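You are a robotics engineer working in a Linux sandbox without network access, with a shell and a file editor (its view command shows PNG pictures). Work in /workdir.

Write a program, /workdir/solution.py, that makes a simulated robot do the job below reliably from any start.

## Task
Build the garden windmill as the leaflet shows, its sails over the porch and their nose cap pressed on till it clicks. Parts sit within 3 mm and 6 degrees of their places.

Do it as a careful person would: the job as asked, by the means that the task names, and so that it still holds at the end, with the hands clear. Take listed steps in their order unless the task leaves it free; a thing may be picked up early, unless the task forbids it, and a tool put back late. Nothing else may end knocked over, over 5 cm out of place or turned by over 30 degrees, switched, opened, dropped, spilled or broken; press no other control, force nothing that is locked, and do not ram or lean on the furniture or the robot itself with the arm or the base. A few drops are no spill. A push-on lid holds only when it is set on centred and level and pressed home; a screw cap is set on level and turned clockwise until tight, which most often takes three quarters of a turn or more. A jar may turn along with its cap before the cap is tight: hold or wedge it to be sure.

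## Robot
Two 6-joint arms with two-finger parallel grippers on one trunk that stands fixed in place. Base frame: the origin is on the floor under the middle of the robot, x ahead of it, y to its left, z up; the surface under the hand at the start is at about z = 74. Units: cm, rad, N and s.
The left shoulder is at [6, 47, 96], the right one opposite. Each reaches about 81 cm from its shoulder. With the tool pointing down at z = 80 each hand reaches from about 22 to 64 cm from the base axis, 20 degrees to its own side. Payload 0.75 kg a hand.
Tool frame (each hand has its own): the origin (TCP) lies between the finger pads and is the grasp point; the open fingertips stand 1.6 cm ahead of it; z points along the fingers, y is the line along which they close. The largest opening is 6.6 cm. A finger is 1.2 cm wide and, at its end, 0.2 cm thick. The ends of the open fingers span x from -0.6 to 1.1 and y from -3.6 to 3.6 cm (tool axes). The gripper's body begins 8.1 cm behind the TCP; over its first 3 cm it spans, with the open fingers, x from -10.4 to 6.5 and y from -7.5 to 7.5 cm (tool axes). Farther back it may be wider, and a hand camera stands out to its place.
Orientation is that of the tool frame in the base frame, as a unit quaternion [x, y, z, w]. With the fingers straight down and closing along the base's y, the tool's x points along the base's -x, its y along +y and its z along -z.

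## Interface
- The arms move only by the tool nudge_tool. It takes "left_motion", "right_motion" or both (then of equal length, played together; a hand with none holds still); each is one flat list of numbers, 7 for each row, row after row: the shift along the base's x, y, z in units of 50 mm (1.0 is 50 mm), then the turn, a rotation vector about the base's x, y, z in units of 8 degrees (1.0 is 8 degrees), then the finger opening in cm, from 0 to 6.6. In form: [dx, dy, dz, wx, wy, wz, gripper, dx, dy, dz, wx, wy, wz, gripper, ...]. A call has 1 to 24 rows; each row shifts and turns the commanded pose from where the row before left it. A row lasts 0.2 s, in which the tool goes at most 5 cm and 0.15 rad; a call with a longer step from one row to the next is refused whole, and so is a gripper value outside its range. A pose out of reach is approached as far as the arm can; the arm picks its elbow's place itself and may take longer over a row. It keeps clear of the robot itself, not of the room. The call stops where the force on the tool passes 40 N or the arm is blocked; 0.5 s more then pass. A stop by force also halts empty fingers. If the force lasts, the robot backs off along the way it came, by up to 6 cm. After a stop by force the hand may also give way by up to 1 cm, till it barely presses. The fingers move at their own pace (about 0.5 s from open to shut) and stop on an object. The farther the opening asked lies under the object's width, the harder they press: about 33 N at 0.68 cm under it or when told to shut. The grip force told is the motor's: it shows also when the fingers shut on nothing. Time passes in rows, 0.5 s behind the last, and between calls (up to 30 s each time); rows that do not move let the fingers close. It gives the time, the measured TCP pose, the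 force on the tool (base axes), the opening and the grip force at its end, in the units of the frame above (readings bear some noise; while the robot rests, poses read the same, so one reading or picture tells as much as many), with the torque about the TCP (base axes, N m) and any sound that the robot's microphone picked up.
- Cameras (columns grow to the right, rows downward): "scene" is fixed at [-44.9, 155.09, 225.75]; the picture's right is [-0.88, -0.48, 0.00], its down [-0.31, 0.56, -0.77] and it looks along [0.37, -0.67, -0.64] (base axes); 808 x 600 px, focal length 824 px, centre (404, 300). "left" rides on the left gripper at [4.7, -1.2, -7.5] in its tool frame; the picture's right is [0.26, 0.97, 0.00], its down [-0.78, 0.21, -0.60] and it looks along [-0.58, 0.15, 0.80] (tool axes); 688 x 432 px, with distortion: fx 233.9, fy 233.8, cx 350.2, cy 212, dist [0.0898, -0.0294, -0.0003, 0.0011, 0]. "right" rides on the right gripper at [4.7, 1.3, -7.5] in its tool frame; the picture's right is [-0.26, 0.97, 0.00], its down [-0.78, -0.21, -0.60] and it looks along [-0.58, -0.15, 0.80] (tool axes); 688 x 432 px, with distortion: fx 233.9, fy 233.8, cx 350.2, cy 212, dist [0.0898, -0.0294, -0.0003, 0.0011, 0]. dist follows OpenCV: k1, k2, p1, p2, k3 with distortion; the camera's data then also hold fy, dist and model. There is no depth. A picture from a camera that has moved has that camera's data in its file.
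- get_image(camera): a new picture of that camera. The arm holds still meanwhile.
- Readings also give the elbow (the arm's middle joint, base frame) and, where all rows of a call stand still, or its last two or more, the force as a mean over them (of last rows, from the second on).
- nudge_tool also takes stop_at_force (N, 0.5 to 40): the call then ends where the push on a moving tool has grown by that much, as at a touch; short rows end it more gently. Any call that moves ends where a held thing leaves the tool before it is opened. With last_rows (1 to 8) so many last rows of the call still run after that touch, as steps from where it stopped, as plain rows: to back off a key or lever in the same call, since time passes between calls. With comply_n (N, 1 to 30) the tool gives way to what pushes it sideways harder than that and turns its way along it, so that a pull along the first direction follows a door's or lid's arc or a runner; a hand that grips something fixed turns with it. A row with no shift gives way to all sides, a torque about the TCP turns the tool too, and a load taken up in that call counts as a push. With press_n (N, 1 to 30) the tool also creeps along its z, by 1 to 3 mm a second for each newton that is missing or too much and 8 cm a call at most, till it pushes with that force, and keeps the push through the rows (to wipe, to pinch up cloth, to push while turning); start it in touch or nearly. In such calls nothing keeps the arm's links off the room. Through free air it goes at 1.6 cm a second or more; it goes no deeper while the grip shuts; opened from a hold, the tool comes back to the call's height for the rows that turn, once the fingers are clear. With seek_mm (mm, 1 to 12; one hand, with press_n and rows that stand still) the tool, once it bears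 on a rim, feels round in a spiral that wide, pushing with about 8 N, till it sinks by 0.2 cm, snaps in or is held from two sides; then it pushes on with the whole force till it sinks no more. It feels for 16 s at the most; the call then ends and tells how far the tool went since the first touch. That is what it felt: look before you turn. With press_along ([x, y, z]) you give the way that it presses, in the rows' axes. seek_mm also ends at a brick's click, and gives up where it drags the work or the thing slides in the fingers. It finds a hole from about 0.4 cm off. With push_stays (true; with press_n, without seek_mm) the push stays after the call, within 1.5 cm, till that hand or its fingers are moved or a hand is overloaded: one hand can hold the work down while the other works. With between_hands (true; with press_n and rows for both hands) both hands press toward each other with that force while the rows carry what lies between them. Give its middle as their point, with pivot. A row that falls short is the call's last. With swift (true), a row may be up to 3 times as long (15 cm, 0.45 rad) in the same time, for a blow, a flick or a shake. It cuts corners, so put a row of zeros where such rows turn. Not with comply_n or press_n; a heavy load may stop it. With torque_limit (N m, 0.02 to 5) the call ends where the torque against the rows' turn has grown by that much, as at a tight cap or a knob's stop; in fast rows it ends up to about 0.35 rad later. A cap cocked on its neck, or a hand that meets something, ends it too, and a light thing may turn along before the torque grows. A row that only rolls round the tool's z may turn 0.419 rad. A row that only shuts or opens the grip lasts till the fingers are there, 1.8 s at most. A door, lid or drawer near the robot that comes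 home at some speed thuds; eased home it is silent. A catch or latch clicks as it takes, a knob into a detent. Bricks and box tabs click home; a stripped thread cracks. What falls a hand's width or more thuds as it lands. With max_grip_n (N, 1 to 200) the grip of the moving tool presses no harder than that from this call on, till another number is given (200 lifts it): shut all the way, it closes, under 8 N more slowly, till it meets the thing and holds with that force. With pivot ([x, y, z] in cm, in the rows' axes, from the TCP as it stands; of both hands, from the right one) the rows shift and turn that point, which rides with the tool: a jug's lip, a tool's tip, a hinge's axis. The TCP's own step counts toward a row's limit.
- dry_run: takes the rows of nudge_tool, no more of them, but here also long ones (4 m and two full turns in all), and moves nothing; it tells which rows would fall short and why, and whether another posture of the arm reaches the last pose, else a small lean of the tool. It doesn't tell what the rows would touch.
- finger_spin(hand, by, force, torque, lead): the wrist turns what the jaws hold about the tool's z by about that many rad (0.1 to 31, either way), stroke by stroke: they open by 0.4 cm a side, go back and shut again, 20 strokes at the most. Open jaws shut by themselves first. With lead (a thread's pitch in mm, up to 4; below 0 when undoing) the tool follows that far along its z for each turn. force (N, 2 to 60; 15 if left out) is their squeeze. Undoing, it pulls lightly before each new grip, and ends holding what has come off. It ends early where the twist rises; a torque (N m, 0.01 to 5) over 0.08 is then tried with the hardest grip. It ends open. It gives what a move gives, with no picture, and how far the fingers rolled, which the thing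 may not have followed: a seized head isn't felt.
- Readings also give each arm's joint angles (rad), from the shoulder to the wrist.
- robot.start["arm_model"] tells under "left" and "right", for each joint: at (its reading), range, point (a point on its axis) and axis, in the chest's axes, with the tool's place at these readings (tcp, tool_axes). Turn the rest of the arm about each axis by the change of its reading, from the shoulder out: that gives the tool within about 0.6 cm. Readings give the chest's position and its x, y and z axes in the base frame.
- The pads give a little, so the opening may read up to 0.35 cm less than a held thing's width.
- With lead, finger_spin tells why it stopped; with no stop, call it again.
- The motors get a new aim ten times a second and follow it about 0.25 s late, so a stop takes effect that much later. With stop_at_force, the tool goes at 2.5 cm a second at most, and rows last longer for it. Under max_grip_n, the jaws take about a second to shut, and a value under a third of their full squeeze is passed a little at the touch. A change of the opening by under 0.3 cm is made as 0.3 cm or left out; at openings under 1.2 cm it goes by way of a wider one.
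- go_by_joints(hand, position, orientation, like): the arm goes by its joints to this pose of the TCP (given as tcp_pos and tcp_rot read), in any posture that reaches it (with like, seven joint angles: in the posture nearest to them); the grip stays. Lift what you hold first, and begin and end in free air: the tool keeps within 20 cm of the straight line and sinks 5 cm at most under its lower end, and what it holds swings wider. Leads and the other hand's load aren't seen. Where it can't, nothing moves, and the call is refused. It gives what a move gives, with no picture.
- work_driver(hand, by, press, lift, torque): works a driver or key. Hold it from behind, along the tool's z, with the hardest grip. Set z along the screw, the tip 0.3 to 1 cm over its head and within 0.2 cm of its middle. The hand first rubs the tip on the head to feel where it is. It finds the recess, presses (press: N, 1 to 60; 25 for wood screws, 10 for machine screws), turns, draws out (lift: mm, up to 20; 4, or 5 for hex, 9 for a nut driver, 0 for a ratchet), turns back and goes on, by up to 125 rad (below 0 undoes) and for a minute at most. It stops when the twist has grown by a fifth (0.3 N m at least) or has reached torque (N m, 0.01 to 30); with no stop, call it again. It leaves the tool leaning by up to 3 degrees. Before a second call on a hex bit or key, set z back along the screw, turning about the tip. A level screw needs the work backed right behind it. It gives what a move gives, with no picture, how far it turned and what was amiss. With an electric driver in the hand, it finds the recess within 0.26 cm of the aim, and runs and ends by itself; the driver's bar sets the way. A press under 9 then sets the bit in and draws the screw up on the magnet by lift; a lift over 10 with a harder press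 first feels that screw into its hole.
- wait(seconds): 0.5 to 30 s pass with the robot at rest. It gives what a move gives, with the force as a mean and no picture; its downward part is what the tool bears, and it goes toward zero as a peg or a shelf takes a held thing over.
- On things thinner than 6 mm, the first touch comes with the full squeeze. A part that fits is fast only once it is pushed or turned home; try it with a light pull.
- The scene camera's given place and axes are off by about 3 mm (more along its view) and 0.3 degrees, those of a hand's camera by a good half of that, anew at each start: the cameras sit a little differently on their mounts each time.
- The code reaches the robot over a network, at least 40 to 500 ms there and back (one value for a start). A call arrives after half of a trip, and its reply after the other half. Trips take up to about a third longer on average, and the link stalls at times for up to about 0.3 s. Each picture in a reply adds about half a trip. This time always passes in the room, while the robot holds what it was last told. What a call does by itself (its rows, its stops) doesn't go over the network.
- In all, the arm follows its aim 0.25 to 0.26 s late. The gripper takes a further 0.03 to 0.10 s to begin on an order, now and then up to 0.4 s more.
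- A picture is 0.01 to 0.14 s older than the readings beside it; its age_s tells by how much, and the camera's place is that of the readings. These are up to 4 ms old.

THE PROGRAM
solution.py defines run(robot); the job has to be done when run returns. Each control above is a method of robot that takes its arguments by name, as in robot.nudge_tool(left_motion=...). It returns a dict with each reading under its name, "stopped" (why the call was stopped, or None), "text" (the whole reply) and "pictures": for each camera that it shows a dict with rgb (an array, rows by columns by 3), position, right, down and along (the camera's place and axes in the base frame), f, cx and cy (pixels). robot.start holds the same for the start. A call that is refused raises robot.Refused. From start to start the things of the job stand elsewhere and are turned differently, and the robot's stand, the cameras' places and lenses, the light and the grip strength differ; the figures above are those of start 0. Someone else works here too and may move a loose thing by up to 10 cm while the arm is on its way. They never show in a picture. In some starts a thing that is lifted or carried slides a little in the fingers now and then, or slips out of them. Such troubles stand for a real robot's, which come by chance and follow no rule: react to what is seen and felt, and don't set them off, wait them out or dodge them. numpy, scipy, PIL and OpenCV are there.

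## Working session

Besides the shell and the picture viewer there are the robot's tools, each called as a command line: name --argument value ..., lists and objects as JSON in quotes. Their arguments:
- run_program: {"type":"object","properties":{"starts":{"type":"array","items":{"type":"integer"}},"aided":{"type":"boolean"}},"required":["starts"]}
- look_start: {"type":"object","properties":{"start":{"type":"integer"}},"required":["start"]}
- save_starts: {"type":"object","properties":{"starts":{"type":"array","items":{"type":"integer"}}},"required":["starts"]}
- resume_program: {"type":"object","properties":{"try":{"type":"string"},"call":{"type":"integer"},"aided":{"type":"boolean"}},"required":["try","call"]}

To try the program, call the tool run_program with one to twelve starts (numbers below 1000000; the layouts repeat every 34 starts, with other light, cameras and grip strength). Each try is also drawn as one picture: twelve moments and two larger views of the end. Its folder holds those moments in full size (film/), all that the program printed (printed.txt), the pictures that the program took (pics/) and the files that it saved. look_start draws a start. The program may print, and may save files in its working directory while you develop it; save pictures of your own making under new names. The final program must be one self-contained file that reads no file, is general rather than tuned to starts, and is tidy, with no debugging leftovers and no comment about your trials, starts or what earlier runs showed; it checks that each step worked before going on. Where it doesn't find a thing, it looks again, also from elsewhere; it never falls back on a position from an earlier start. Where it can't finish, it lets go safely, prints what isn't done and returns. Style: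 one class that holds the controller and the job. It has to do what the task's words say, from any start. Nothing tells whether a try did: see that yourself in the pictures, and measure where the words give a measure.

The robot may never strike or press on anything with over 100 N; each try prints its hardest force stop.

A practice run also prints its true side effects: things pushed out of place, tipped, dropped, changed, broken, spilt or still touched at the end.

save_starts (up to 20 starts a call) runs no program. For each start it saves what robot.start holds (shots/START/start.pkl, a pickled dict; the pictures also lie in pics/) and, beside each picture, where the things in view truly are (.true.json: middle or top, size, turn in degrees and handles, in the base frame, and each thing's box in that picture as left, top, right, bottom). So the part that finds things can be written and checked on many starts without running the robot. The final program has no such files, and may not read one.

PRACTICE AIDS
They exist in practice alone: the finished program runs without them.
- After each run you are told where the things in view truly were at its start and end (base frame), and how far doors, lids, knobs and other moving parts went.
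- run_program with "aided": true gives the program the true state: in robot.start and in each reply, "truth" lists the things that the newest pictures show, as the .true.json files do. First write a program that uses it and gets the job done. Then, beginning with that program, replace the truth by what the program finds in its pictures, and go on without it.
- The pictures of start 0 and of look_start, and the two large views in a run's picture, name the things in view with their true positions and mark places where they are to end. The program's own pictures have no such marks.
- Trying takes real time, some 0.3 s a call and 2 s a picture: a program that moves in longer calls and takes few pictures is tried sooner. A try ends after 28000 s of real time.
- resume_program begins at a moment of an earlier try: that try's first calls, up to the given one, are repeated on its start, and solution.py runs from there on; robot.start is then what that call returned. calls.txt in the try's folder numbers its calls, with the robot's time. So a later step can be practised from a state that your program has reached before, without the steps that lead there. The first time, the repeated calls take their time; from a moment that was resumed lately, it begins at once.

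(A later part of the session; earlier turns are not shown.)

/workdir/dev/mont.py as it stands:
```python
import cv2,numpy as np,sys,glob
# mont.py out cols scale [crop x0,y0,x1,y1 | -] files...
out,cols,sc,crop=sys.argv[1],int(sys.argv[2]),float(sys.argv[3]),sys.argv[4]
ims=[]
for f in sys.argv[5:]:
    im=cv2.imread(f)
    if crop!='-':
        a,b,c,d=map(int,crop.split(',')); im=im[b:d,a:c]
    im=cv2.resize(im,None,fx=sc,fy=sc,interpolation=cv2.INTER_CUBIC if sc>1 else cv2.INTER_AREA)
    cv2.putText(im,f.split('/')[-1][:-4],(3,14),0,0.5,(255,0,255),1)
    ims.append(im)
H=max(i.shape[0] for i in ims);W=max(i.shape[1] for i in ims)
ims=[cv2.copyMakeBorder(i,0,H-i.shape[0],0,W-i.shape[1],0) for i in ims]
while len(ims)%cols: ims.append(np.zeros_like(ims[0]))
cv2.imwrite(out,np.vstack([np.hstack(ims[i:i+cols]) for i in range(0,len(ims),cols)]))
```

View /workdir/tmp/a.png

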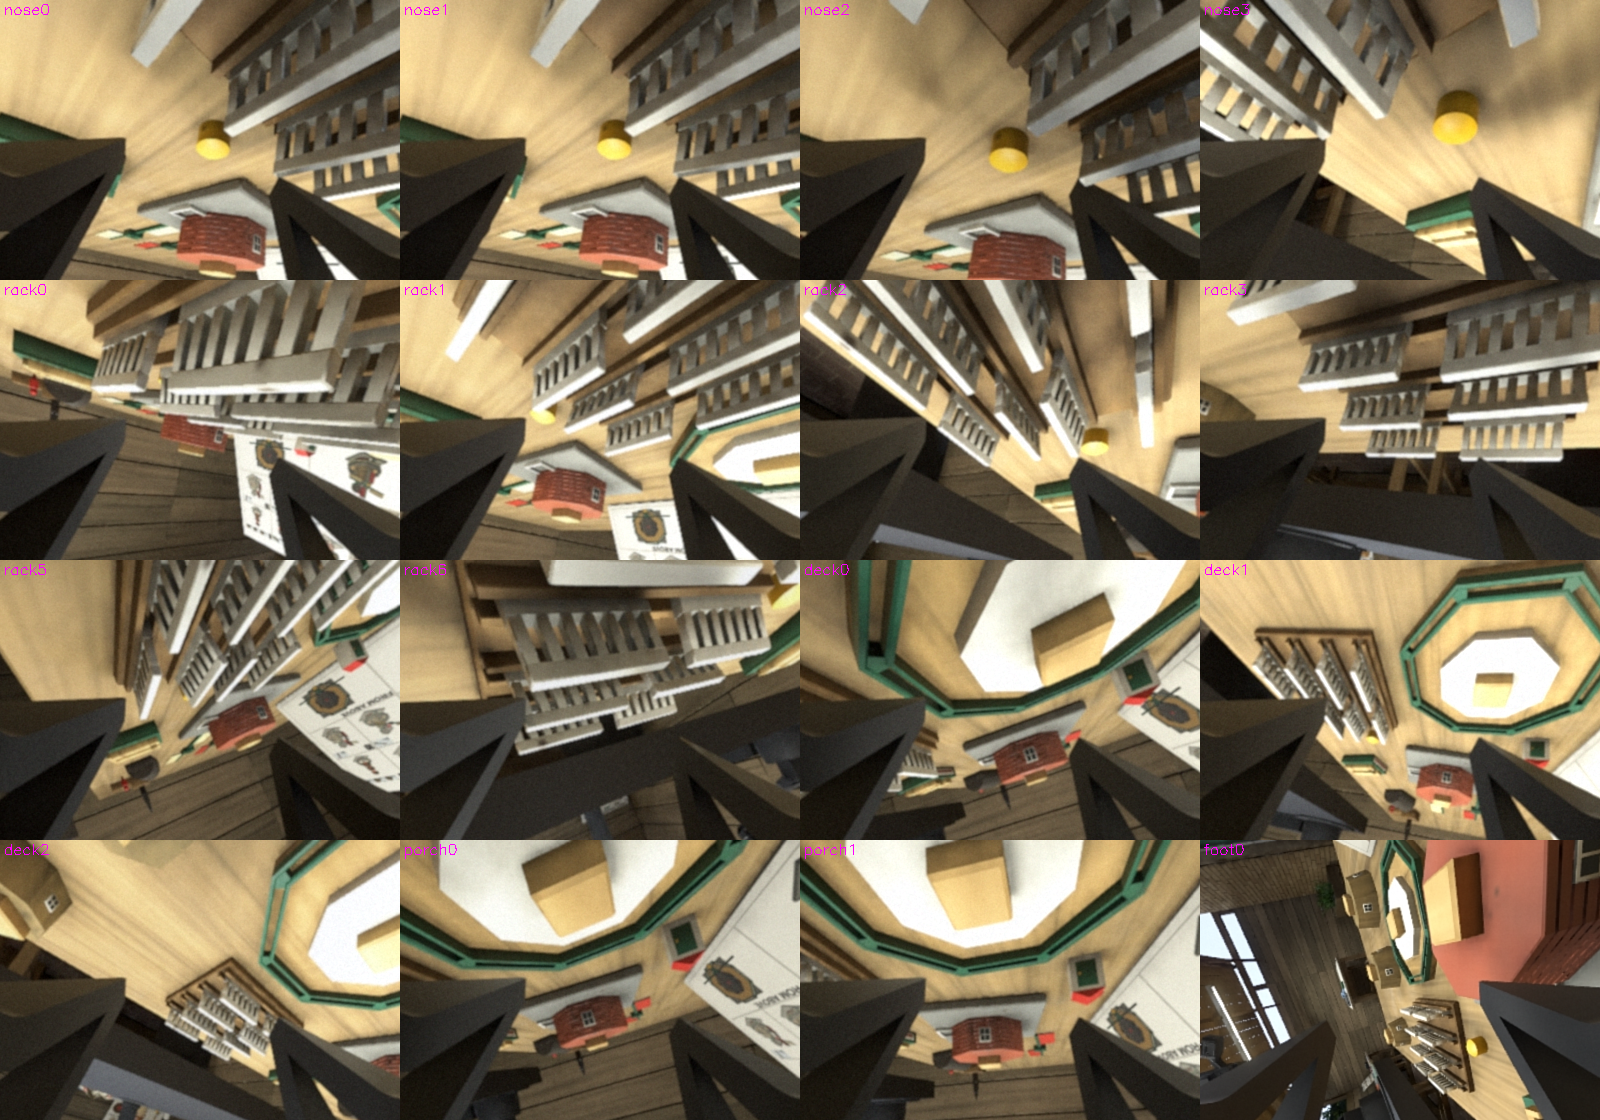

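```bash
cd /workdir; cat > dev/base.py <<'E'
import numpy as np, pickle
from scipy.spatial.transform import Rotation as Rot
import cv2
np.set_printoptions(precision=3,suppress=True,linewidth=200)
def rx(a): c,s=np.cos(a),np.sin(a); return np.array([[1,0,0],[0,c,-s],[0,s,c]])
def ry(a): c,s=np.cos(a),np.sin(a); return np.array([[c,0,s],[0,1,0],[-s,0,c]])
def rz(a): c,s=np.cos(a),np.sin(a); return np.array([[c,-s,0],[s,c,0],[0,0,1]])
SH={'left':np.array([6,47,96.]),'right':np.array([6,-47,96.])}
SG={'left':np.array([-1,1,1,-1,1,-1.]),'right':np.ones(6)}
def tool(head=0,pitch=0,roll=0):
    return rz(np.radians(head))@ry(np.pi-np.radians(pitch))@rz(np.radians(roll))
def fk(h,q):
    A=rz(q[0])@ry(q[1]); B=A@ry(q[2]); R=B@rz(q[3])@ry(q[4])@rz(q[5])
    return SH[h]+A@[5.955,0,30]+B@[0,0,30]+19.97*R[:,2],R
def wrap(a): return (a+np.pi)%(2*np.pi)-np.pi
def ik(h,p,R):
    w=np.array(p)-19.97*R[:,2]-SH[h]
    q0=np.arctan2(w[1],w[0]); r=np.hypot(w[0],w[1]); D=np.hypot(r,w[2])
    L1=np.hypot(30,5.955); b=np.arctan2(5.955,30)
    c=(D*D-L1*L1-900)/(2*L1*30)
    if abs(c)>1: return None
    e=np.arccos(c); q3=e+b
    q1=np.arctan2(r,w[2])-np.arctan2(30*np.sin(e),L1+30*np.cos(e))-b
    M=(rz(q0)@ry(q1+q3)).T@R
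    q5=np.arccos(np.clip(M[2,2],-1,1)); q4=np.arctan2(M[1,2],M[0,2]); q6=np.arctan2(M[2,1],-M[2,0])
    if abs(q4)>np.pi/2+0.3: q4,q5,q6=wrap(q4+np.pi),-q5,wrap(q6+np.pi)
    return np.array([q0,q1,q3,q4,q5,q6])
def az(h,p): return np.degrees(np.arctan2(p[1]-SH[h][1],p[0]-SH[h][0]))
class X:
    def __init__(s,robot):
        s.r=robot; s.last=robot.start
        s.c={h:np.delete(robot.start['arm_model'][h]['at'],2)*SG[h] for h in ('left','right')}
        s.g={'left':6.6,'right':6.6}
        s.log=[]
    def pose(s,h):
        return np.array(s.last[h+'_tcp_pos']),Rot.from_quat(s.last[h+'_tcp_rot']).as_matrix()
    def q(s,h): return np.delete(s.last[h+'_joint angles'],2)*SG[h]
    def send(s,h,qs,**kw):
        rows=[];p0,R0=fk(h,s.c[h])
        for q in qs:
            p,R=fk(h,q)
            rows.append(list((p-p0)/5)+list(np.degrees(Rot.from_matrix(R@R0.T).as_rotvec())/8)+[s.g[h]]); p0,R0=p,R
        for i in range(0,len(rows),24):
            s.last=s.r.nudge_tool(**{h+'_motion':[float(x) for r in rows[i:i+24] for x in r]},**kw)
            s.note()
        s.c[h]=np.array(qs[-1])
        s.log.append((h,s.c[h].copy(),s.q(h),{k:v for k,v in s.last.items() if k!='pictures'}))
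    def note(s):
        for l in s.last['text'].split('\n'):
            if not l.startswith(('time','left','right','chest')): print('NOTE',l)
    def joints(s,h,q,step=3,**kw):
        (p0,R0),(p,R)=fk(h,s.c[h]),fk(h,q)
        n=int(max(1,np.ceil(max(np.linalg.norm(p-p0)/step,Rot.from_matrix(R@R0.T).magnitude()/0.1,np.abs(q-s.c[h]).max()/0.08))))
        s.send(h,[s.c[h]+(q-s.c[h])*(i+1)/n for i in range(n)],**kw)
    def pic(s,c,name):
        r=s.r.get_image(camera=c)
        r=dict(r); r['read']={k:v for k,v in s.last.items() if k not in('pictures',)}; r['cmd']={h:s.c[h].copy() for h in s.c}
        pickle.dump(r,open(name+'.pkl','wb'))
        cv2.imwrite(name+'.png',r['pictures'][c]['rgb'][:,:,::-1])
        return r
CAM={'left':(np.array([4.7,-1.2,-7.5]),np.array([[0.2588,0.9659,0],[-0.7765,0.2081,-0.5948],[-0.5745,0.1539,0.8039]]).T),
     'right':(np.array([4.7,1.3,-7.5]),np.array([[-0.2588,0.9659,0],[-0.7765,-0.2081,-0.5948],[-0.5745,-0.1539,0.8039]]).T)}
def view(h,t,R,dist,up=15):
    c,C=CAM[h]
    d=C@np.array([0,-np.sin(np.radians(up)),np.cos(np.radians(up))])
    return np.array(t)-R@(c+dist*d)
E
cat dev/base.py > solution.py; cat >> solution.py <<'E'
def run(robot):
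    x=X(robot)
    for h,p,pitch in (('right',[42,-22,92],0),('left',[40,20,100],20)):
        q=ik(h,p,tool(az(h,p),pitch))
        x.joints(h,q)
        seq=list(range(0,5))+list(range(5,-7,-1))+list(range(-7,3))
        for k in seq:
            x.send(h,[q+0.01*k*np.array([1,1,-1,1,1,1])])
        x.send(h,[x.c[h]]*10)
    pickle.dump(x.log,open('log.pkl','wb'))
    print(robot.dry_run(right_motion=[1,0,0,0,0,0,6.6]*8)['text'])
    print(robot.dry_run(right_motion=[-1,0,-0.3,0,0,0,6.6]*6))
    p=[30,-9.5,92]
    x.joints('right',ik('right',p,tool(58,35)))
    p=[29.1,-9.46,80.88]
    x.joints('right',ik('right',p,tool(58,35)))
    print(x.last['text'][:600], x.last.keys())
    p=[35,-15,98]
    r=robot.go_by_joints(hand='right',position=p,orientation=list(Rot.from_matrix(tool(40,0)).as_quat()))
    print(r['text'])
E
```

```text
(no output)
```

run_program --starts '[0,1]'

```text
start 0: the program ran to its end; ended at 76 s after 63 calls; force stops 0; side effects: none; picture: runs/006_start0/film.png
truly, at the start (base frame, cm): windmill foot middle [47.8, -4.8, 77.6], turned -94.0 degrees; porch middle [58.6, 7.4, 75.9], turned -173.0 degrees; stage deck middle [51.1, 18.6, 75.6], turned -86.0 degrees; white railing middle [28.9, 18.7, 76.6], turned -89.0 degrees; white railing middle [29.1, 11.7, 76.6], turned -89.0 degrees; white railing middle [32.3, 18.8, 76.6], turned -89.0 degrees; white railing middle [32.5, 11.8, 76.6], turned -89.0 degrees; white railing middle [35.7, 18.9, 76.6], turned -89.0 degrees; white railing middle [35.9, 11.9, 76.6], turned -89.0 degrees; white railing middle [39.1, 19.0, 76.6], turned -89.0 degrees; white railing middle [39.3, 12.0, 76.6], turned -89.0 degrees; large thatched storey middle [59.3, 39.0, 76.9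], turned -27.0 degrees; medium thatched storey middle [46.0, 34.9, 76.8], turned 79.0 degrees; small thatched storey middle [30.8, 38.8, 76.7], turned -144.0 degrees; green cap floor middle [30.9, -6.6, 75.3], turned 108.0 degrees; windshaft middle [37.3, -43.5, 80.0], turned -79.0 degrees
truly, at the end (base frame, cm): windmill foot middle [47.8, -4.8, 77.6], turned -94.0 degrees; porch middle [58.6, 7.4, 75.9], turned -173.0 degrees; stage deck middle [51.1, 18.6, 75.6], turned -86.0 degrees; white railing middle [28.9, 18.7, 76.6], turned -89.0 degrees; white railing middle [29.1, 11.7, 76.6], turned -89.0 degrees; white railing middle [32.3, 18.8, 76.6], turned -89.0 degrees; white railing middle [32.5, 11.8, 76.6], turned -89.0 degrees; white railing middle [35.7, 18.9, 76.6], turned -89.0 degrees; white railing middle [35.9, 11.9, 76.6], turned -89.0 degrees; white railing middle [39.1, 19.0, 76.6], turned -89.0 degrees; white railing middle [39.3, 12.0, 76.6], turned -89.0 degrees; large thatched storey middle [59.3, 39.0, 76.9], turned -27.0 degrees; medium thatched storey middle [46.0, 34.9, 76.8], turned 79.0 degrees; small thatched storey middle [30.8, 38.8, 76.7], turned -144.0 degrees; green cap floor middle [30.9, -6.6, 75.3], turned 108.0 degrees; windshaft middle [37.3, -43.5, 80.0], turned -79.0 degrees
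right hand would fall short: row 4, 5, 6, 7, 8 (row 4: the arm is stretched; short by 3.4 cm and 0.0 rad; no clear posture reaches the last pose from here)
{'stopped': None, 'text': "right hand would fall short: row 5, 6 (row 5: the arm would meet the robot's body; short by 0.4 cm and 0.0 rad; no clear posture reaches the last pose from here)", 'right hand would fall short': "row 5, 6 (row 5: the arm would meet the robot's body; short by 0.4 cm and 0.0 rad; no clear posture reaches the last pose from here)", 'pictures': {}}
time: 73.0
left_tcp_pos: [40.58, 21.03, 99.97]
left_tcp_rot: [0.331, 0.929, -0.051, 0.157]
left_wrist_force: [-5.3, 4.0, -2.2]
left_moment: [-0.15, -0.1, 0.0]
left_grip_width: 6.59
left_gripper_force: 0.0
left_joint angles: [0.642, 0.052, 0.0, 1.745, 0.007, 1.012, -0.047]
left_elbow: [12.01, 42.49, 125.61]
right_tcp_pos: [29.08, -9.25, 82.48]
right_tcp_rot: [-0.465, 0.832, 0.156, 0.26]
right_wrist_force: [2.0, 0.1, 1.5]
right_moment: [-0.08, 0.12, 0.11]
right_grip_width: 6.59
right_gripper_force: 0.0
right_joint angles: [1.012, 0.307, 0.0, 2.192, 0.668, 0.037, -0.67]
right_elbow: [13.81, -34.5 dict_keys(['stopped', 'text', 'time', 'left_tcp_pos', 'left_tcp_rot', 'left_wrist_force', 'left_moment', 'left_grip_width', 'left_gripper_force', 'left_joint angles', 'left_elbow', 'right_tcp_pos', 'right_tcp_rot', 'right_wrist_force', 'right_moment', 'right_grip_width', 'right_gripper_force', 'right_joint angles', 'right_elbow', 'right hand out of reach, approached as far as the arm can', "right joints allow a turn about the tool's z of", 'chest position', 'chest axes', 'pictures'])
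time: 75.6
left_tcp_pos: [40.58, 21.03, 99.97]
left_tcp_rot: [0.331, 0.929, -0.051, 0.157]
left_wrist_force: [-6.1, 4.1, -1.8]
left_moment: [-0.13, -0.12, 0.05]
left_grip_width: 6.59
left_gripper_force: 0.0
left_joint angles: [0.642, 0.052, 0.0, 1.745, 0.007, 1.012, -0.047]
left_elbow: [12.01, 42.49, 125.61]
right_tcp_pos: [34.76, -15.07, 96.0]
right_tcp_rot: [-0.346, 0.938, -0.01, -0.022]
right_wrist_force: [-1.0, -0.4, -4.2]
right_moment: [0.11, -0.08, 0.02]
right_grip_width: 6.59
right_gripper_force: 0.0
right_joint angles: [0.836, 0.307, 0.0, 1.494, 0.003, 1.391, 0.129]
right_elbow: [15.91, -36.09, 122.79]
chest position: [0.0, -0.01, 95.99]
chest axes: [[1.0, 0.0, 0.0], [0.0, 1.0, 0.0], [0.0, 0.0, 1.0]]

start 1: the program ran to its end; ended at 61 s after 63 calls; force stops 0; side effects: none; picture: runs/006_start1/film.png
truly, at the start (base frame, cm): windmill foot middle [55.8, 0.1, 77.6], turned 19.0 degrees; porch middle [30.0, 15.6, 75.9], turned -60.0 degrees; stage deck middle [51.9, 18.2, 75.6], turned -78.0 degrees; white railing middle [27.3, 7.6, 76.6], turned -74.0 degrees; white railing middle [29.2, 0.9, 76.6], turned -74.0 degrees; white railing middle [30.5, 8.5, 76.6], turned -74.0 degrees; white railing middle [32.5, 1.8, 76.6], turned -74.0 degrees; white railing middle [33.8, 9.5, 76.6], turned -74.0 degrees; white railing middle [35.7, 2.8, 76.6], turned -74.0 degrees; white railing middle [37.1, 10.4, 76.6], turned -74.0 degrees; white railing middle [39.0, 3.7, 76.6], turned -74.0 degrees; large thatched storey middle [65.1, 34.3, 76.9], turned -14.0 degrees; medium thatched storey middle [36.1, 39.5, 76.8], turned -1.0 degrees; small thatched storey middle [24.9, 34.8, 76.7], turned 41.0 degrees; green cap floor middle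 [37.3, -17.3, 75.3], turned 94.0 degrees; windshaft middle [46.5, -43.3, 80.0], turned -86.0 degrees
truly, at the end (base frame, cm): windmill foot middle [55.8, 0.1, 77.6], turned 19.0 degrees; porch middle [30.0, 15.6, 75.9], turned -60.0 degrees; stage deck middle [51.9, 18.2, 75.6], turned -78.0 degrees; white railing middle [27.3, 7.6, 76.6], turned -74.0 degrees; white railing middle [29.2, 0.9, 76.6], turned -74.0 degrees; white railing middle [30.5, 8.5, 76.6], turned -74.0 degrees; white railing middle [32.5, 1.8, 76.6], turned -74.0 degrees; white railing middle [33.8, 9.5, 76.6], turned -74.0 degrees; white railing middle [35.7, 2.8, 76.6], turned -74.0 degrees; white railing middle [37.1, 10.4, 76.6], turned -74.0 degrees; white railing middle [39.0, 3.7, 76.6], turned -74.0 degrees; large thatched storey middle [65.1, 34.3, 76.9], turned -14.0 degrees; medium thatched storey middle [36.1, 39.5, 76.8], turned -1.0 degrees; small thatched storey middle [24.9, 34.8, 76.7], turned 41.0 degrees; green cap floor middle [37.3, -17.3, 75.3], turned 94.0 degrees; windshaft middle [46.5, -43.3, 80.0], turned -86.0 degrees
right hand would fall short: row 4, 5, 6, 7, 8 (row 4: the arm is stretched; short by 3.3 cm and 0.0 rad; no clear posture reaches the last pose from here)
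{'stopped': None, 'text': "right hand would fall short: row 5, 6 (row 5: the arm would meet the robot's body; short by 0.9 cm and 0.0 rad; no clear posture reaches the last pose from here)", 'right hand would fall short': "row 5, 6 (row 5: the arm would meet the robot's body; short by 0.9 cm and 0.0 rad; no clear posture reaches the last pose from here)", 'pictures': {}}
time: 58.6
left_tcp_pos: [40.53, 20.95, 100.09]
left_tcp_rot: [0.33, 0.93, -0.051, 0.155]
left_wrist_force: [-8.3, 4.7, -2.9]
left_moment: [-0.16, -0.15, 0.02]
left_grip_width: 6.59
left_gripper_force: 0.1
left_joint angles: [0.644, 0.054, 0.0, 1.74, 0.005, 1.021, -0.04]
left_elbow: [12.1, 42.49, 125.61]
right_tcp_pos: [29.15, -9.34, 82.45]
right_tcp_rot: [-0.465, 0.832, 0.154, 0.26]
right_wrist_force: [1.8, 0.8, 1.7]
right_moment: [-0.1, 0.17, 0.07]
right_grip_width: 6.59
right_gripper_force: 0.0
right_joint angles: [1.011, 0.307, 0.0, 2.192, 0.613, 0.035, -0.614]
right_elbow: [13.81, -34.5,  dict_keys(['stopped', 'text', 'time', 'left_tcp_pos', 'left_tcp_rot', 'left_wrist_force', 'left_moment', 'left_grip_width', 'left_gripper_force', 'left_joint angles', 'left_elbow', 'right_tcp_pos', 'right_tcp_rot', 'right_wrist_force', 'right_moment', 'right_grip_width', 'right_gripper_force', 'right_joint angles', 'right_elbow', 'right hand out of reach, approached as far as the arm can', "right joints allow a turn about the tool's z of", 'chest position', 'chest axes', 'pictures'])
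time: 61.0
left_tcp_pos: [40.53, 20.95, 100.09]
left_tcp_rot: [0.33, 0.93, -0.051, 0.155]
left_wrist_force: [-6.9, 4.7, -2.9]
left_moment: [-0.17, -0.15, 0.0]
left_grip_width: 6.59
left_gripper_force: 0.0
left_joint angles: [0.644, 0.054, 0.0, 1.74, 0.005, 1.021, -0.04]
left_elbow: [12.1, 42.49, 125.61]
right_tcp_pos: [34.75, -15.09, 95.9]
right_tcp_rot: [-0.346, 0.938, -0.009, -0.021]
right_wrist_force: [-1.4, -0.5, -5.0]
right_moment: [0.12, -0.07, 0.03]
right_grip_width: 6.59
right_gripper_force: 0.1
right_joint angles: [0.836, 0.304, 0.0, 1.501, 0.002, 1.381, 0.129]
right_elbow: [15.8, -36.1, 122.8]
chest position: [0.02, 0.01, 96.02]
chest axes: [[1.0, 0.0, 0.0], [0.0, 1.0, 0.0], [0.0, 0.0, 1.0]]
```

```bash
cd /workdir; grep NOTE runs/006_start0/printed.txt; python3 - <<'E'
import pickle,numpy as np,sys
sys.path.insert(0,'dev')
from base import *
np.set_printoptions(precision=0,suppress=True,linewidth=200)
L0=pickle.load(open('runs/006_start0/log.pkl','rb'));L1=pickle.load(open('runs/006_start1/log.pkl','rb'))
q0={}
for (h,c,q,r),(_,c1,q1,r1) in list(zip(L0,L1))[:58]:
    q0.setdefault(h,c)
    f=lambda v:' '.join('%4d'%round(x) for x in v)
    print(h[0],'%4d'%round((c-q0[h])[0]*1000),'|',f((q-c)*1000),'|',f((q1-c1)*1000),'|',r[h+'_wrist_force'])
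E
```

```text
r    0 |   -5   24  -16   16   26   -7 |   -3   -9  -11   12   17   -5 | [7.8, 6.1, -0.2]
r    0 |   -7   22  -13   17   23  -12 |   -3   -9  -11   12   16   -5 | [9.2, 6.3, -0.3]
r   10 |  -11   12   -1   20   11  -20 |  -10  -12    1   13    6  -15 | [4.2, 2.9, -1.0]
r   20 |  -11    2    9   15    6  -17 |   -7  -14   11   10    4  -10 | [-1.2, -1.7, -2.5]
r   30 |  -12   -8   10   19    8  -21 |   -9  -18   19    8   -2  -13 | [-5.5, -3.3, -2.6]
r   40 |  -10  -18   15   16    5  -14 |   -8  -18   17   11    2  -10 | [-6.3, -4.7, -1.4]
r   50 |   -8  -19   13   15    8  -13 |   -9  -16   16   11    1  -15 | [-7.3, -5.4, -0.9]
r   40 |   -6   -6   -1   25   14   -7 |   -3   -4    5   18    4   -7 | [1.0, 2.2, 1.1]
r   30 |   -5    4  -11   21   22   -9 |   -5    6    2   19    7  -13 | [3.5, 3.0, 1.5]
r   20 |   -7   14   -7   24   17  -15 |   -4   16    6   17    1   -8 | [7.0, 4.8, 0.5]
r   10 |   -8   19   -3   25   13  -13 |   -4   26   -1   14    9  -12 | [8.6, 6.4, -0.4]
r    0 |   -5   19   -6   17   14  -14 |   -3   24   -4   16   12   -7 | [8.4, 5.4, 0.2]
r  -10 |   -7   22   -7   24   12  -13 |   -5   25   -5   19   13  -13 | [9.2, 5.3, -0.7]
r  -20 |   -6   23   -8   23   15  -15 |   -6   26   -8   22   15  -10 | [8.7, 5.1, -0.2]
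r  -30 |   -5   21   -8   21   16   -7 |   -5   22   -3   16   11  -12 | [8.4, 5.5, -0.8]
r  -40 |   -8   24   -9   30   16  -16 |   -7   24   -4   21   10  -11 | [7.8, 5.8, -0.1]
r  -50 |   -9   21   -7   29   15  -20 |   -9   21   -3   24   12  -18 | [8.4, 4.7, -0.7]
r  -60 |   -8   23   -8   29   15  -13 |   -6   23   -3   23   11  -13 | [8.1, 5.7, -1.4]
r  -70 |  -10   22   -8   28   12  -21 |   -6   20   -2   23    9  -16 | [8.0, 4.8, -0.6]
r  -60 |  -13   12    2   23    9  -26 |  -11   10    9   16   -1  -22 | [-0.6, 0.1, -3.2]
r  -50 |  -12    2    5   20   13  -20 |  -11    2   14   15    3  -18 | [-4.5, -2.7, -3.5]
r  -40 |  -12   -8   10   16    5  -23 |  -10   -8   15   14    2  -23 | [-5.0, -3.9, -2.8]
r  -30 |  -15  -14    8   23    7  -26 |  -12  -18   15   18    4  -21 | [-6.3, -4.4, -1.5]
r  -20 |  -13  -12    6   18    6  -20 |  -11  -17   14   17    4  -17 | [-6.9, -5.3, -0.8]
r  -10 |  -12  -13    7   19    8  -23 |  -11  -19   16   17    5  -21 | [-7.4, -5.1, -1.4]
r    0 |  -14  -15    8   17    5  -19 |  -12  -20   19   16    2  -16 | [-7.3, -4.9, -1.2]
r   10 |  -11  -14    6   16   11  -22 |  -10  -19   20   14   -3  -19 | [-8.5, -4.4, -2.0]
r   20 |  -13  -19   11   15    6  -18 |  -11  -17   18   13   -1  -17 | [-7.8, -5.3, -1.6]
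r   20 |  -13  -15    9   15    8  -18 |   -9  -12   13   13    4  -17 | [-7.5, -5.9, -1.9]
l    0 |   10   25  -10  -23   20   19 |    1   25  -18  -17   22    7 | [6.4, -5.8, 1.7]
l    0 |   10   25   -8  -23   18   21 |    3   22  -17  -17   20   12 | [6.8, -5.4, 1.3]
l   10 |    7   15    2  -24    8   16 |    5   12   -7  -24   13   13 | [0.8, -1.9, -3.0]
l   20 |   10    5    9  -27    5   27 |    7    2    3  -30    7   25 | [-3.0, 1.4, -3.7]
l   30 |   13   -5   12  -32    2   28 |    9   -8    3  -30    9   24 | [-4.1, 2.4, -2.0]
l   40 |   11  -13    6  -30    9   25 |    4  -13    6  -24    9   16 | [-6.5, 4.5, -2.3]
l   50 |   10  -16   11  -27    6   22 |    7  -12    7  -29    6   18 | [-6.5, 4.0, -2.2]
l   40 |   15   -6    1  -21   16   28 |   11   -2   -5  -19   15   23 | [-3.6, 2.9, -1.2]
l   30 |   16    4   -4  -21   14   29 |   13    8  -15  -23   19   26 | [3.8, -3.6, 2.5]
l   20 |   14   14   -9  -22   21   32 |   14   18  -11  -25   14   31 | [6.1, -4.0, 1.1]
l   10 |   13   24   -7  -20   19   21 |   13   22  -12  -20   17   20 | [7.6, -4.5, 1.7]
l    0 |   15   24   -4  -21   18   24 |   13   25  -17  -21   22   23 | [6.3, -5.9, 1.8]
l  -10 |   14   23   -2  -23   14   27 |   13   23  -13  -20   19   24 | [6.6, -5.7, 1.2]
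l  -20 |   14   21   -2  -22   14   29 |   10   19   -9  -18   12   25 | [5.7, -5.2, 0.7]
l  -30 |   12   20   -1  -17   11   21 |   13   20  -10  -22   15   21 | [7.3, -5.8, 1.1]
l  -40 |   15   23   -6  -23   16   26 |   13   23  -13  -19   18   23 | [7.7, -5.9, 1.1]
l  -50 |   14   19    1  -22   10   27 |    9   25  -16  -15   19   22 | [7.1, -5.4, 0.9]
l  -60 |   15   19   -2  -26   13   36 |   10   22  -14  -17   19   16 | [6.4, -5.5, 1.4]
l  -70 |   15   19    1  -24   15   28 |   11   20  -10  -21   15   23 | [7.6, -5.5, 0.8]
l  -60 |   10    9    9  -31    8   22 |    3    9    2  -20    8   13 | [-1.5, 0.9, -5.0]
l  -50 |    7   -1    8  -25    9   15 |    5   -1    8  -25    5   13 | [-3.5, 1.6, -2.9]
l  -40 |    9  -11   10  -32    9   28 |    9  -11    8  -32    7   26 | [-4.5, 4.4, -1.6]
l  -30 |    8  -13    7  -28   10   21 |   10  -13    9  -31    4   25 | [-6.6, 3.0, -2.2]
l  -20 |    7  -16   10  -25    3   18 |    5  -12    9  -27    1   17 | [-5.8, 4.7, -2.4]
l  -10 |    7  -15   10  -21    9   17 |    4  -12    7  -21    5   15 | [-6.6, 3.6, -2.0]
l    0 |   10  -17   13  -28    6   19 |    8  -11    4  -30    8   24 | [-5.0, 3.2, -2.6]
l   10 |    5  -14   11  -26    3   14 |    7  -13    4  -26   10   20 | [-6.2, 3.8, -2.6]
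l   20 |    9  -16   12  -29    3   25 |    7  -16    7  -29   10   20 | [-6.0, 3.7, -2.7]
l   20 |    9  -16   10  -27    3   27 |    7  -14    5  -25   12   20 | [-4.9, 4.0, -2.9]
```

```bash
cd /workdir; python3 - <<'E'
import pickle,numpy as np,sys
sys.path.insert(0,'dev')
from base import *
L0=pickle.load(open('runs/006_start0/log.pkl','rb'))
d=[fk(h,q)[0]-r[h+'_tcp_pos'] for h,c,q,r in L0[:29]]
print(np.mean(d,0),np.std(d,0))
print([r['time'] for h,c,q,r in L0[:8]])
E
sed -i "s/if not l.startswith(('time','left','right','chest')): print/if not l.startswith(('time','left_','right_','chest','left joints','right joints')): print/" dev/base.py
cat dev/base.py > solution.py; cat >> solution.py <<'E'
def run(robot):
    x=X(robot)
    h='right';p=[42,-22,92]
    q=ik(h,p,tool(az(h,p),0))
    x.last=robot.go_by_joints(hand=h,position=p,orientation=list(Rot.from_matrix(tool(az(h,p),0)).as_quat())); x.c[h]=q
    for k in range(10): x.send(h,[q])
    for k in range(5): x.send(h,[q]*6)
    for k in range(3):
        x.last=robot.wait(seconds=2); x.log.append((h,x.c[h].copy(),x.q(h),{k:v for k,v in x.last.items() if k!='pictures'}))
    for k in range(25): x.send(h,[q+0.001*k*np.array([1,-1,1,0,-1,1])])
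    q=x.c[h]
    for k in range(10): x.send(h,[q+0.001*(k*5+i)*np.array([1,-1,1,0,-1,1]) for i in range(5)])
    pickle.dump(x.log,open('log.pkl','wb'))
    p=[30,-9.5,92]
    x.joints('right',ik('right',p,tool(58,35)))
    p=[29.1,-9.46,80.88]
    x.joints('right',ik('right',p,tool(58,35)))
    x.pic('scene','scene')
E
```

```text
[ 0.004 -0.01   0.   ] [0.027 0.028 0.027]
[3.1, 4.1, 5.1, 6.2, 7.2, 8.2, 9.4, 10.4]
```

run_program --starts '[3]'

```text
start 3: the program ran to its end; ended at 72 s after 57 calls; force stops 0; side effects: none; picture: runs/007_start3/film.png
truly, at the start (base frame, cm): windmill foot middle [55.2, -17.2, 77.6], turned 68.0 degrees; porch middle [41.5, -9.3, 75.9], turned -25.0 degrees; stage deck middle [64.4, 8.1, 75.6], turned -2.0 degrees; white railing middle [41.5, 7.7, 76.6], turned -97.0 degrees; white railing middle [40.6, 0.7, 76.6], turned -97.0 degrees; white railing middle [44.9, 7.3, 76.6], turned -97.0 degrees; white railing middle [44.0, 0.3, 76.6], turned -97.0 degrees; white railing middle [48.2, 6.8, 76.6], turned -97.0 degrees; white railing middle [47.4, -0.1, 76.6], turned -97.0 degrees; white railing middle [51.6, 6.4, 76.6], turned -97.0 degrees; white railing middle [50.7, -0.5, 76.6], turned -97.0 degrees; large thatched storey middle [72.3, 28.0, 76.9], turned -34.0 degrees; medium thatched storey middle [57.0, 29.5, 76.8], turned 125.0 degrees; small thatched storey middle [42.5, 25.1, 76.7], turned 41.0 degrees; green cap floor middle [34.3, -20.0, 75.3], turned -13.0 degrees; windshaft middle [33.2, -55.1, 80.0], turned -121.0 degrees
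truly, at the end (base frame, cm): windmill foot middle [55.2, -17.2, 77.6], turned 68.0 degrees; porch middle [41.5, -9.3, 75.9], turned -25.0 degrees; stage deck middle [64.4, 8.1, 75.6], turned -2.0 degrees; white railing middle [41.5, 7.7, 76.6], turned -97.0 degrees; white railing middle [40.6, 0.7, 76.6], turned -97.0 degrees; white railing middle [44.9, 7.3, 76.6], turned -97.0 degrees; white railing middle [44.0, 0.3, 76.6], turned -97.0 degrees; white railing middle [48.2, 6.8, 76.6], turned -97.0 degrees; white railing middle [47.4, -0.1, 76.6], turned -97.0 degrees; white railing middle [51.6, 6.4, 76.6], turned -97.0 degrees; white railing middle [50.7, -0.5, 76.6], turned -97.0 degrees; large thatched storey middle [72.3, 28.0, 76.9], turned -34.0 degrees; medium thatched storey middle [57.0, 29.5, 76.8], turned 125.0 degrees; small thatched storey middle [42.5, 25.1, 76.7], turned 41.0 degrees; green cap floor middle [34.3, -20.0, 75.3], turned -13.0 degrees; windshaft middle [33.2, -55.1, 80.0], turned -121.0 degrees
```

```bash
cd /workdir; python3 - <<'E'
import pickle,numpy as np,sys
sys.path.insert(0,'dev')
from base import *
L0=pickle.load(open('runs/007_start3/log.pkl','rb'))
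for (h,c,q,r) in L0:
    f=lambda v:' '.join('%5.1f'%(x) for x in v)
    p=np.array(r[h+'_tcp_pos']);R=Rot.from_quat(r[h+'_tcp_rot']).as_matrix()
    print('%3d'%round((c-L0[0][1])[0]*1000),'|',f((ik(h,p,R)-c)*1000),'|',f((p-fk(h,c)[0])*10))
E
```

```text
  0 |   3.2   3.4  -4.6  -0.7   5.6   7.4 |  -0.6   1.1  -0.2
  0 |   3.2   3.4  -4.6  -0.7   5.6   7.4 |  -0.6   1.1  -0.2
  0 |   3.3   3.2  -4.2  -0.7   5.5   7.5 |  -0.7   1.1  -0.2
  0 |   3.3   3.2  -4.2  -0.7   5.5   7.5 |  -0.7   1.1  -0.2
  0 |   3.3   3.2  -4.2  -0.7   5.5   7.5 |  -0.7   1.1  -0.2
  0 |   3.3   3.2  -4.2  -0.7   5.5   7.5 |  -0.7   1.1  -0.2
  0 |   3.3   3.2  -4.2  -0.7   5.5   7.5 |  -0.7   1.1  -0.2
  0 |   3.3   3.2  -4.2  -0.7   5.5   7.5 |  -0.7   1.1  -0.2
  0 |   3.3   3.2  -4.2  -0.7   5.5   7.5 |  -0.7   1.1  -0.2
  0 |   3.3   3.2  -4.2  -0.7   5.5   7.5 |  -0.7   1.1  -0.2
  0 |   3.3   3.2  -4.2  -0.7   5.5   7.5 |  -0.7   1.1  -0.2
  0 |   3.3   3.2  -4.2  -0.7   5.5   7.5 |  -0.7   1.1  -0.2
  0 |   3.3   3.2  -4.2  -0.7   5.5   7.5 |  -0.7   1.1  -0.2
  0 |   3.3   3.2  -4.2  -0.7   5.5   7.5 |  -0.7   1.1  -0.2
  0 |   3.3   3.3  -4.0  -0.7   5.2   7.5 |  -0.7   1.1  -0.3
  0 |   3.3   3.3  -4.0  -0.7   5.2   7.5 |  -0.7   1.1  -0.3
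  0 |   3.3   3.3  -4.0  -0.7   5.2   7.5 |  -0.7   1.1  -0.3
  0 |   3.3   3.3  -4.0  -0.7   5.2   7.5 |  -0.7   1.1  -0.3
  0 |   3.3   3.3  -4.0  -0.7   5.2   7.5 |  -0.7   1.1  -0.3
  1 |   2.3   4.3  -5.0  -0.7   6.2   6.5 |  -0.4   0.8  -0.5
  2 |   1.3   5.3  -6.0  -0.7   7.2   5.5 |  -0.1   0.5  -0.6
  3 |   0.1   6.1  -6.7  -0.7   8.1   4.3 |   0.2   0.0  -0.8
  4 |  -0.9   7.1  -7.7  -0.7   9.1   3.3 |   0.5  -0.3  -0.9
  5 |  -2.2   7.4  -6.6  -0.7   8.6   2.0 |   0.6  -0.9  -1.4
  6 |  -1.1   8.4  -8.0  -0.7  10.0   3.2 |   0.4  -0.4  -1.4
  7 |  -0.2   8.9  -3.6  -1.4   4.2   4.2 |   0.1  -0.4  -2.9
  8 |  -1.0   9.6  -1.9  -2.7   5.4   3.9 |  -0.2  -1.3  -3.7
  9 |  -1.2  10.6  -3.0  -2.7   6.4   3.8 |  -0.1  -1.3  -3.8
 10 |  -2.2  11.6  -4.0  -2.7   7.4   2.8 |   0.2  -1.6  -4.0
 11 |  -2.3  13.4  -5.2  -2.7   7.8   2.6 |   0.4  -1.5  -4.4
 12 |  -2.9  13.3   0.9  -1.4   0.3   1.6 |   0.2  -1.8  -6.1
 13 |  -1.9  14.3  -0.0  -1.4   1.3   2.5 |  -0.0  -1.4  -6.2
 14 |  -1.7  17.1  -1.3  -2.1   5.2   3.0 |  -0.4  -1.7  -7.1
 15 |  -2.7  18.1  -2.3  -2.1   6.2   2.0 |  -0.1  -2.0  -7.2
 16 |  -2.6  19.0  -3.3  -2.0   7.2   2.1 |  -0.1  -1.9  -7.4
 17 |  -3.6  20.2  -4.1  -2.0   7.9   1.1 |   0.2  -2.2  -7.7
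 18 |  -4.4  20.9  -4.7  -2.0   8.8   0.3 |   0.4  -2.6  -7.8
 19 |  -3.1  21.8  -7.0  -2.0  11.1   1.6 |   0.2  -2.0  -7.6
 20 |  -4.4  22.2  -2.7  -0.7   5.0  -0.2 |   0.3  -2.3  -8.9
 21 |  -4.4  23.6  -3.7  -0.7   5.5  -0.2 |   0.4  -2.2  -9.3
 22 |  -5.4  24.6  -4.7  -0.7   6.5  -1.2 |   0.7  -2.5  -9.4
 23 |  -4.9  26.6  -7.3   0.0  10.0  -3.4 |   0.5  -2.2  -9.6
 24 |  -5.9  27.6  -8.3   0.0  11.0  -4.4 |   0.9  -2.5  -9.7
 28 |  -3.2  29.7  -2.7  -2.7   6.2  -0.8 |  -0.2  -2.5 -12.2
 33 |  -3.7  33.9  -2.9  -2.7   7.1  -1.2 |  -0.3  -2.8 -13.9
 38 |  -3.4  36.2   1.7  -4.1   1.5  -0.4 |  -0.5  -3.2 -16.2
 43 |  -2.9  39.6  -3.7  -4.8   6.6   0.3 |  -0.1  -2.8 -16.2
 48 |  -4.2  39.8  -6.4  -4.2   9.6  -3.1 |   0.4  -3.0 -15.5
 53 |  -4.5  39.2  -5.5  -0.9  11.1  -6.5 |  -0.3  -2.9 -15.5
 58 |  -5.0  39.8  -6.8  -2.5  13.1  -6.4 |  -0.0  -3.3 -15.4
 63 |  -6.7  40.9  -9.4  -2.0  15.1 -10.2 |   0.7  -3.6 -15.1
 68 |  -6.1  42.4 -12.9  -3.6  18.4 -11.5 |   1.0  -3.4 -14.8
 73 |  -7.1  39.4  -9.7   0.3  11.0  -3.2 |   1.4  -2.7 -14.3
```

```bash
cd /workdir
python3 - <<'E'
import pickle,numpy as np,sys
sys.path.insert(0,'dev')
from base import *
def jac(h,q):
    p,R=fk(h,q);J=np.zeros((6,6))
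    for j in range(6):
        d=np.zeros(6);d[j]=1e-5;p2,R2=fk(h,q+d)
        J[:3,j]=(p2-p)/1e-5/100;J[3:,j]=Rot.from_matrix(R2@R.T).as_rotvec()/1e-5
    return J
for f,sl in (('runs/006_start0',slice(0,29)),('runs/006_start0',slice(29,58)),('runs/006_start1',slice(0,29)),('runs/007_start3',slice(0,99))):
    L=pickle.load(open(f+'/log.pkl','rb'))[sl]
    E=np.array([c-q for h,c,q,r in L]);T=np.array([jac(h,q).T@np.r_[r[h+'_wrist_force'],r[h+'_moment']] for h,c,q,r in L])
    for j in range(6):
        a=np.polyfit(E[:,j],T[:,j],1); print(j,a,'res',np.std(np.polyval(a,E[:,j])-T[:,j]).round(3),'range',T[:,j].min().round(2),T[:,j].max().round(2))
    print()
E
cat >> dev/base.py <<'E'
def sync(x,h,p):
    R=tool(az(h,p),0)
    x.last=x.r.go_by_joints(hand=h,position=list(p),orientation=list(Rot.from_matrix(R).as_quat())); x.c[h]=ik(h,p,R)
def go(x,h,q,n=2):
    x.joints(h,q-np.array([0,0.03,0,0,0,0]))
    for i in range(n):
        e=q-x.q(h)
        if np.abs(e).max()<0.01: break
        x.joints(h,x.c[h]+np.clip(e,-.06,.06))
def ok(q): return q is not None and 0.45<q[2]<2.5 and abs(q[4])>0.25 and abs(q[5])<2.95
E
cat dev/base.py > solution.py; cat >> solution.py <<'E'
def run(robot):
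    x=X(robot)
    sync(x,'left',[30,40,105]); sync(x,'right',[35,-20,102])
    def tour(h,name,t,dist,views):
        a=az(h,t)
        for i,(dh,pitch,roll) in enumerate(views):
            R=tool(a+dh,pitch,roll)
            p=view(h,t,R,dist)
            q=ik(h,p,R); qu=ik(h,p+[0,0,7],R)
            if not ok(q) or not ok(qu) or q[4]<0: print('skip',name,i,end=';'); continue
            go(x,h,qu,0); go(x,h,q)
            x.pic(h,f'{name}{i}')
            go(x,h,qu,0)
    V=[(0,0,0),(0,-15,80),(0,-15,165),(0,-15,-80),(70,30,0),(-70,30,0)]
    tour('right','floor',[30.9,-6.6,76.5],13,V)
    tour('right','roof',[35,-27.7,77.5],14,V+[(0,-30,168)])
    tour('right','shaft',[37.3,-43.5,84],17,V+[(0,20,0)])
    tour('right','white',[46,-27,75],16,V)
    tour('right','red',[55,-26,75],16,V+[(0,25,0)])
    F=[(0,30,0),(0,10,0),(-40,35,0),(40,35,0),(0,25,60),(0,25,-60),(0,25,165)]
    tour('right','foot',[47.8,-4.8,79],18,F)
    go(x,'right',ik('right',[30,-35,105],tool(0)),0)
    tour('left','lfoot',[47.8,-4.8,79],18,F)
    tour('left','nose',[34.7,6.2,76],14,[(0,25,0),(-50,35,0),(0,0,0)])
    tour('left','rack',[34,15,77],16,V)
    tour('left','deck',[51.1,18.6,76],18,V+[(0,25,0),(0,0,160)])
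    tour('left','porch',[58.6,7.4,77],13,[(0,30,0),(0,20,0),(40,35,0),(-30,35,0),(0,35,165)])
    tour('left','large',[59.3,39,78],15,V+[(0,25,0)])
    tour('left','medium',[46,34.9,78],15,V)
    tour('left','small',[30.8,38.8,78],15,V)
    pickle.dump(x.log,open('log.pkl','wb'))
E
```

```text
0 [-3.707  0.066] res 0.237 range -0.38 0.65
1 [23.68   0.482] res 0.49 range -0.74 1.5
2 [-274.462   -0.082] res 0.972 range -3.18 3.31
3 [-14.484  -0.294] res 0.102 range -0.2 0.33
4 [210.016   2.264] res 1.009 range -2.09 1.81
5 [-4.142  0.068] res 0.036 range -0.07 0.07

0 [-50.782  -0.677] res 0.25 range -0.85 0.48
1 [12.73   0.406] res 0.458 range -0.65 1.8
2 [-289.061   -0.785] res 0.961 range -2.73 2.63
3 [-11.587   0.239] res 0.116 range -0.32 0.19
4 [176.679   1.758] res 0.787 range -1.7 1.45
5 [-2.933 -0.072] res 0.034 range -0.06 0.05

0 [-63.452   0.469] res 0.248 range -0.65 0.51
1 [12.936  0.171] res 0.719 range -1.53 1.29
2 [-216.422   -1.238] res 1.198 range -3.07 3.51
3 [-19.291  -0.331] res 0.157 range -0.38 0.26
4 [171.446   0.982] res 1.081 range -1.88 1.95
5 [-3.448  0.047] res 0.033 range -0.09 0.06

0 [-63.146   0.036] res 0.23 range -0.55 0.65
1 [-45.108  -1.579] res 0.29 range -1.98 0.73
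2 [-35.611  -1.524] res 0.576 range -3.51 -0.56
3 [-58.725   0.03 ] res 0.11 range -0.3 0.26
4 [90.242 -0.002] res 0.486 range -2.13 0.01
5 [-4.226 -0.012] res 0.021 range -0.07 0.05
```

run_program --starts '[0]'

```text
start 0: the program ran to its end; ended at 898 s after 467 calls; force stops 0; side effects: none; picture: runs/008_start0/film.png
truly, at the start (base frame, cm): windmill foot middle [47.8, -4.8, 77.6], turned -94.0 degrees; porch middle [58.6, 7.4, 75.9], turned -173.0 degrees; stage deck middle [51.1, 18.6, 75.6], turned -86.0 degrees; white railing middle [28.9, 18.7, 76.6], turned -89.0 degrees; white railing middle [29.1, 11.7, 76.6], turned -89.0 degrees; white railing middle [32.3, 18.8, 76.6], turned -89.0 degrees; white railing middle [32.5, 11.8, 76.6], turned -89.0 degrees; white railing middle [35.7, 18.9, 76.6], turned -89.0 degrees; white railing middle [35.9, 11.9, 76.6], turned -89.0 degrees; white railing middle [39.1, 19.0, 76.6], turned -89.0 degrees; white railing middle [39.3, 12.0, 76.6], turned -89.0 degrees; large thatched storey middle [59.3, 39.0, 76.9], turned -27.0 degrees; medium thatched storey middle [46.0, 34.9, 76.8], turned 79.0 degrees; small thatched storey middle [30.8, 38.8, 76.7], turned -144.0 degrees; green cap floor middle [30.9, -6.6, 75.3], turned 108.0 degrees; windshaft middle [37.3, -43.5, 80.0], turned -79.0 degrees
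truly, at the end (base frame, cm): windmill foot middle [47.8, -4.8, 77.6], turned -94.0 degrees; porch middle [58.6, 7.4, 75.9], turned -173.0 degrees; stage deck middle [51.1, 18.6, 75.6], turned -86.0 degrees; white railing middle [28.9, 18.7, 76.6], turned -89.0 degrees; white railing middle [29.1, 11.7, 76.6], turned -89.0 degrees; white railing middle [32.3, 18.8, 76.6], turned -89.0 degrees; white railing middle [32.5, 11.8, 76.6], turned -89.0 degrees; white railing middle [35.7, 18.9, 76.6], turned -89.0 degrees; white railing middle [35.9, 11.9, 76.6], turned -89.0 degrees; white railing middle [39.1, 19.0, 76.6], turned -89.0 degrees; white railing middle [39.3, 12.0, 76.6], turned -89.0 degrees; large thatched storey middle [59.3, 39.0, 76.9], turned -27.0 degrees; medium thatched storey middle [46.0, 34.9, 76.8], turned 79.0 degrees; small thatched storey middle [30.8, 38.8, 76.7], turned -144.0 degrees; green cap floor middle [30.9, -6.6, 75.3], turned 108.0 degrees; windshaft middle [37.3, -43.5, 80.0], turned -79.0 degrees
skip red 1;skip red 2;skip red 3;skip lfoot 1;skip deck 1;skip deck 2;skip deck 3;skip large 1;skip large 2;skip large 3;
```

save_starts --starts '[34,68,35]'

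```text
shots/34: start.pkl, pics/000_scene.true.json, pics/000_right.true.json, pics/000_left.true.json
shots/68: start.pkl, pics/000_scene.true.json, pics/000_right.true.json, pics/000_left.true.json
shots/35: start.pkl, pics/000_scene.true.json, pics/000_right.true.json, pics/000_left.true.json
```

```bash
cd /workdir; R=runs/008_start0; python3 dev/mont.py tmp/a.png 4 1.1 170,0,540,270 $R/foot[0125].png $R/lfoot[03].png $R/deck[06].png $R/porch[0234].png $R/large0.png $R/medium[04].png $R/small4.png; python3 - <<'E'
import json,pickle
for s in (0,34,68,1,35):
    t=json.load(open(f'shots/{s}/pics/000_scene.true.json'))['things']
    d=pickle.load(open(f'shots/{s}/start.pkl','rb'))
    print(s,[(x['centre'][:2],x['yaw']) for x in t[:3]+t[-2:]],d['pictures']['scene']['position'],d['pictures']['left']['f'],d['pictures']['left']['dist'],d['left_tcp_pos'])
E
```

```text
0 [([47.8, -4.8], -94.0), ([58.6, 7.4], -173.0), ([51.1, 18.6], -86.0), ([30.9, -6.6], 108.0), ([37.3, -43.5], -79.0)] [-44.9  155.09 225.75] 233.9 [ 0.0898 -0.0294 -0.0003  0.0011  0.    ] [26.14, 12.63, 109.09]
34 [([47.8, -4.8], -94.0), ([58.6, 7.4], -173.0), ([51.1, 18.5], -86.0), ([30.9, -6.6], 108.0), ([37.3, -43.5], -79.0)] [-24.97 125.32 189.63] 233.9 [ 0.0898 -0.0294 -0.0003  0.0011  0.    ] [31.45, 16.37, 108.44]
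68 [([47.8, -4.8], -94.0), ([58.6, 7.4], -173.0), ([51.1, 18.5], -86.0), ([30.9, -6.6], 108.0), ([37.3, -43.5], -79.0)] [ 12.87  68.87 153.6 ] 233.9 [ 0.0898 -0.0294 -0.0003  0.0011  0.    ] [31.35, 16.54, 107.52]
1 [([55.8, 0.1], 19.0), ([30.0, 15.6], -60.0), ([51.9, 18.2], -78.0), ([37.3, -17.3], 94.0), ([46.5, -43.3], -86.0)] [-14.26  32.88 170.28] 233.9 [ 0.0898 -0.0294 -0.0003  0.0011  0.    ] [33.19, 12.43, 101.71]
35 [([55.8, 0.1], 19.0), ([30.0, 15.6], -60.0), ([51.9, 18.2], -78.0), ([37.3, -17.3], 94.0), ([46.5, -43.4], -86.0)] [-12.2  35.7 170.5] 233.9 [ 0.0898 -0.0294 -0.0003  0.0011  0.    ] [26.76, 11.31, 106.4]
```

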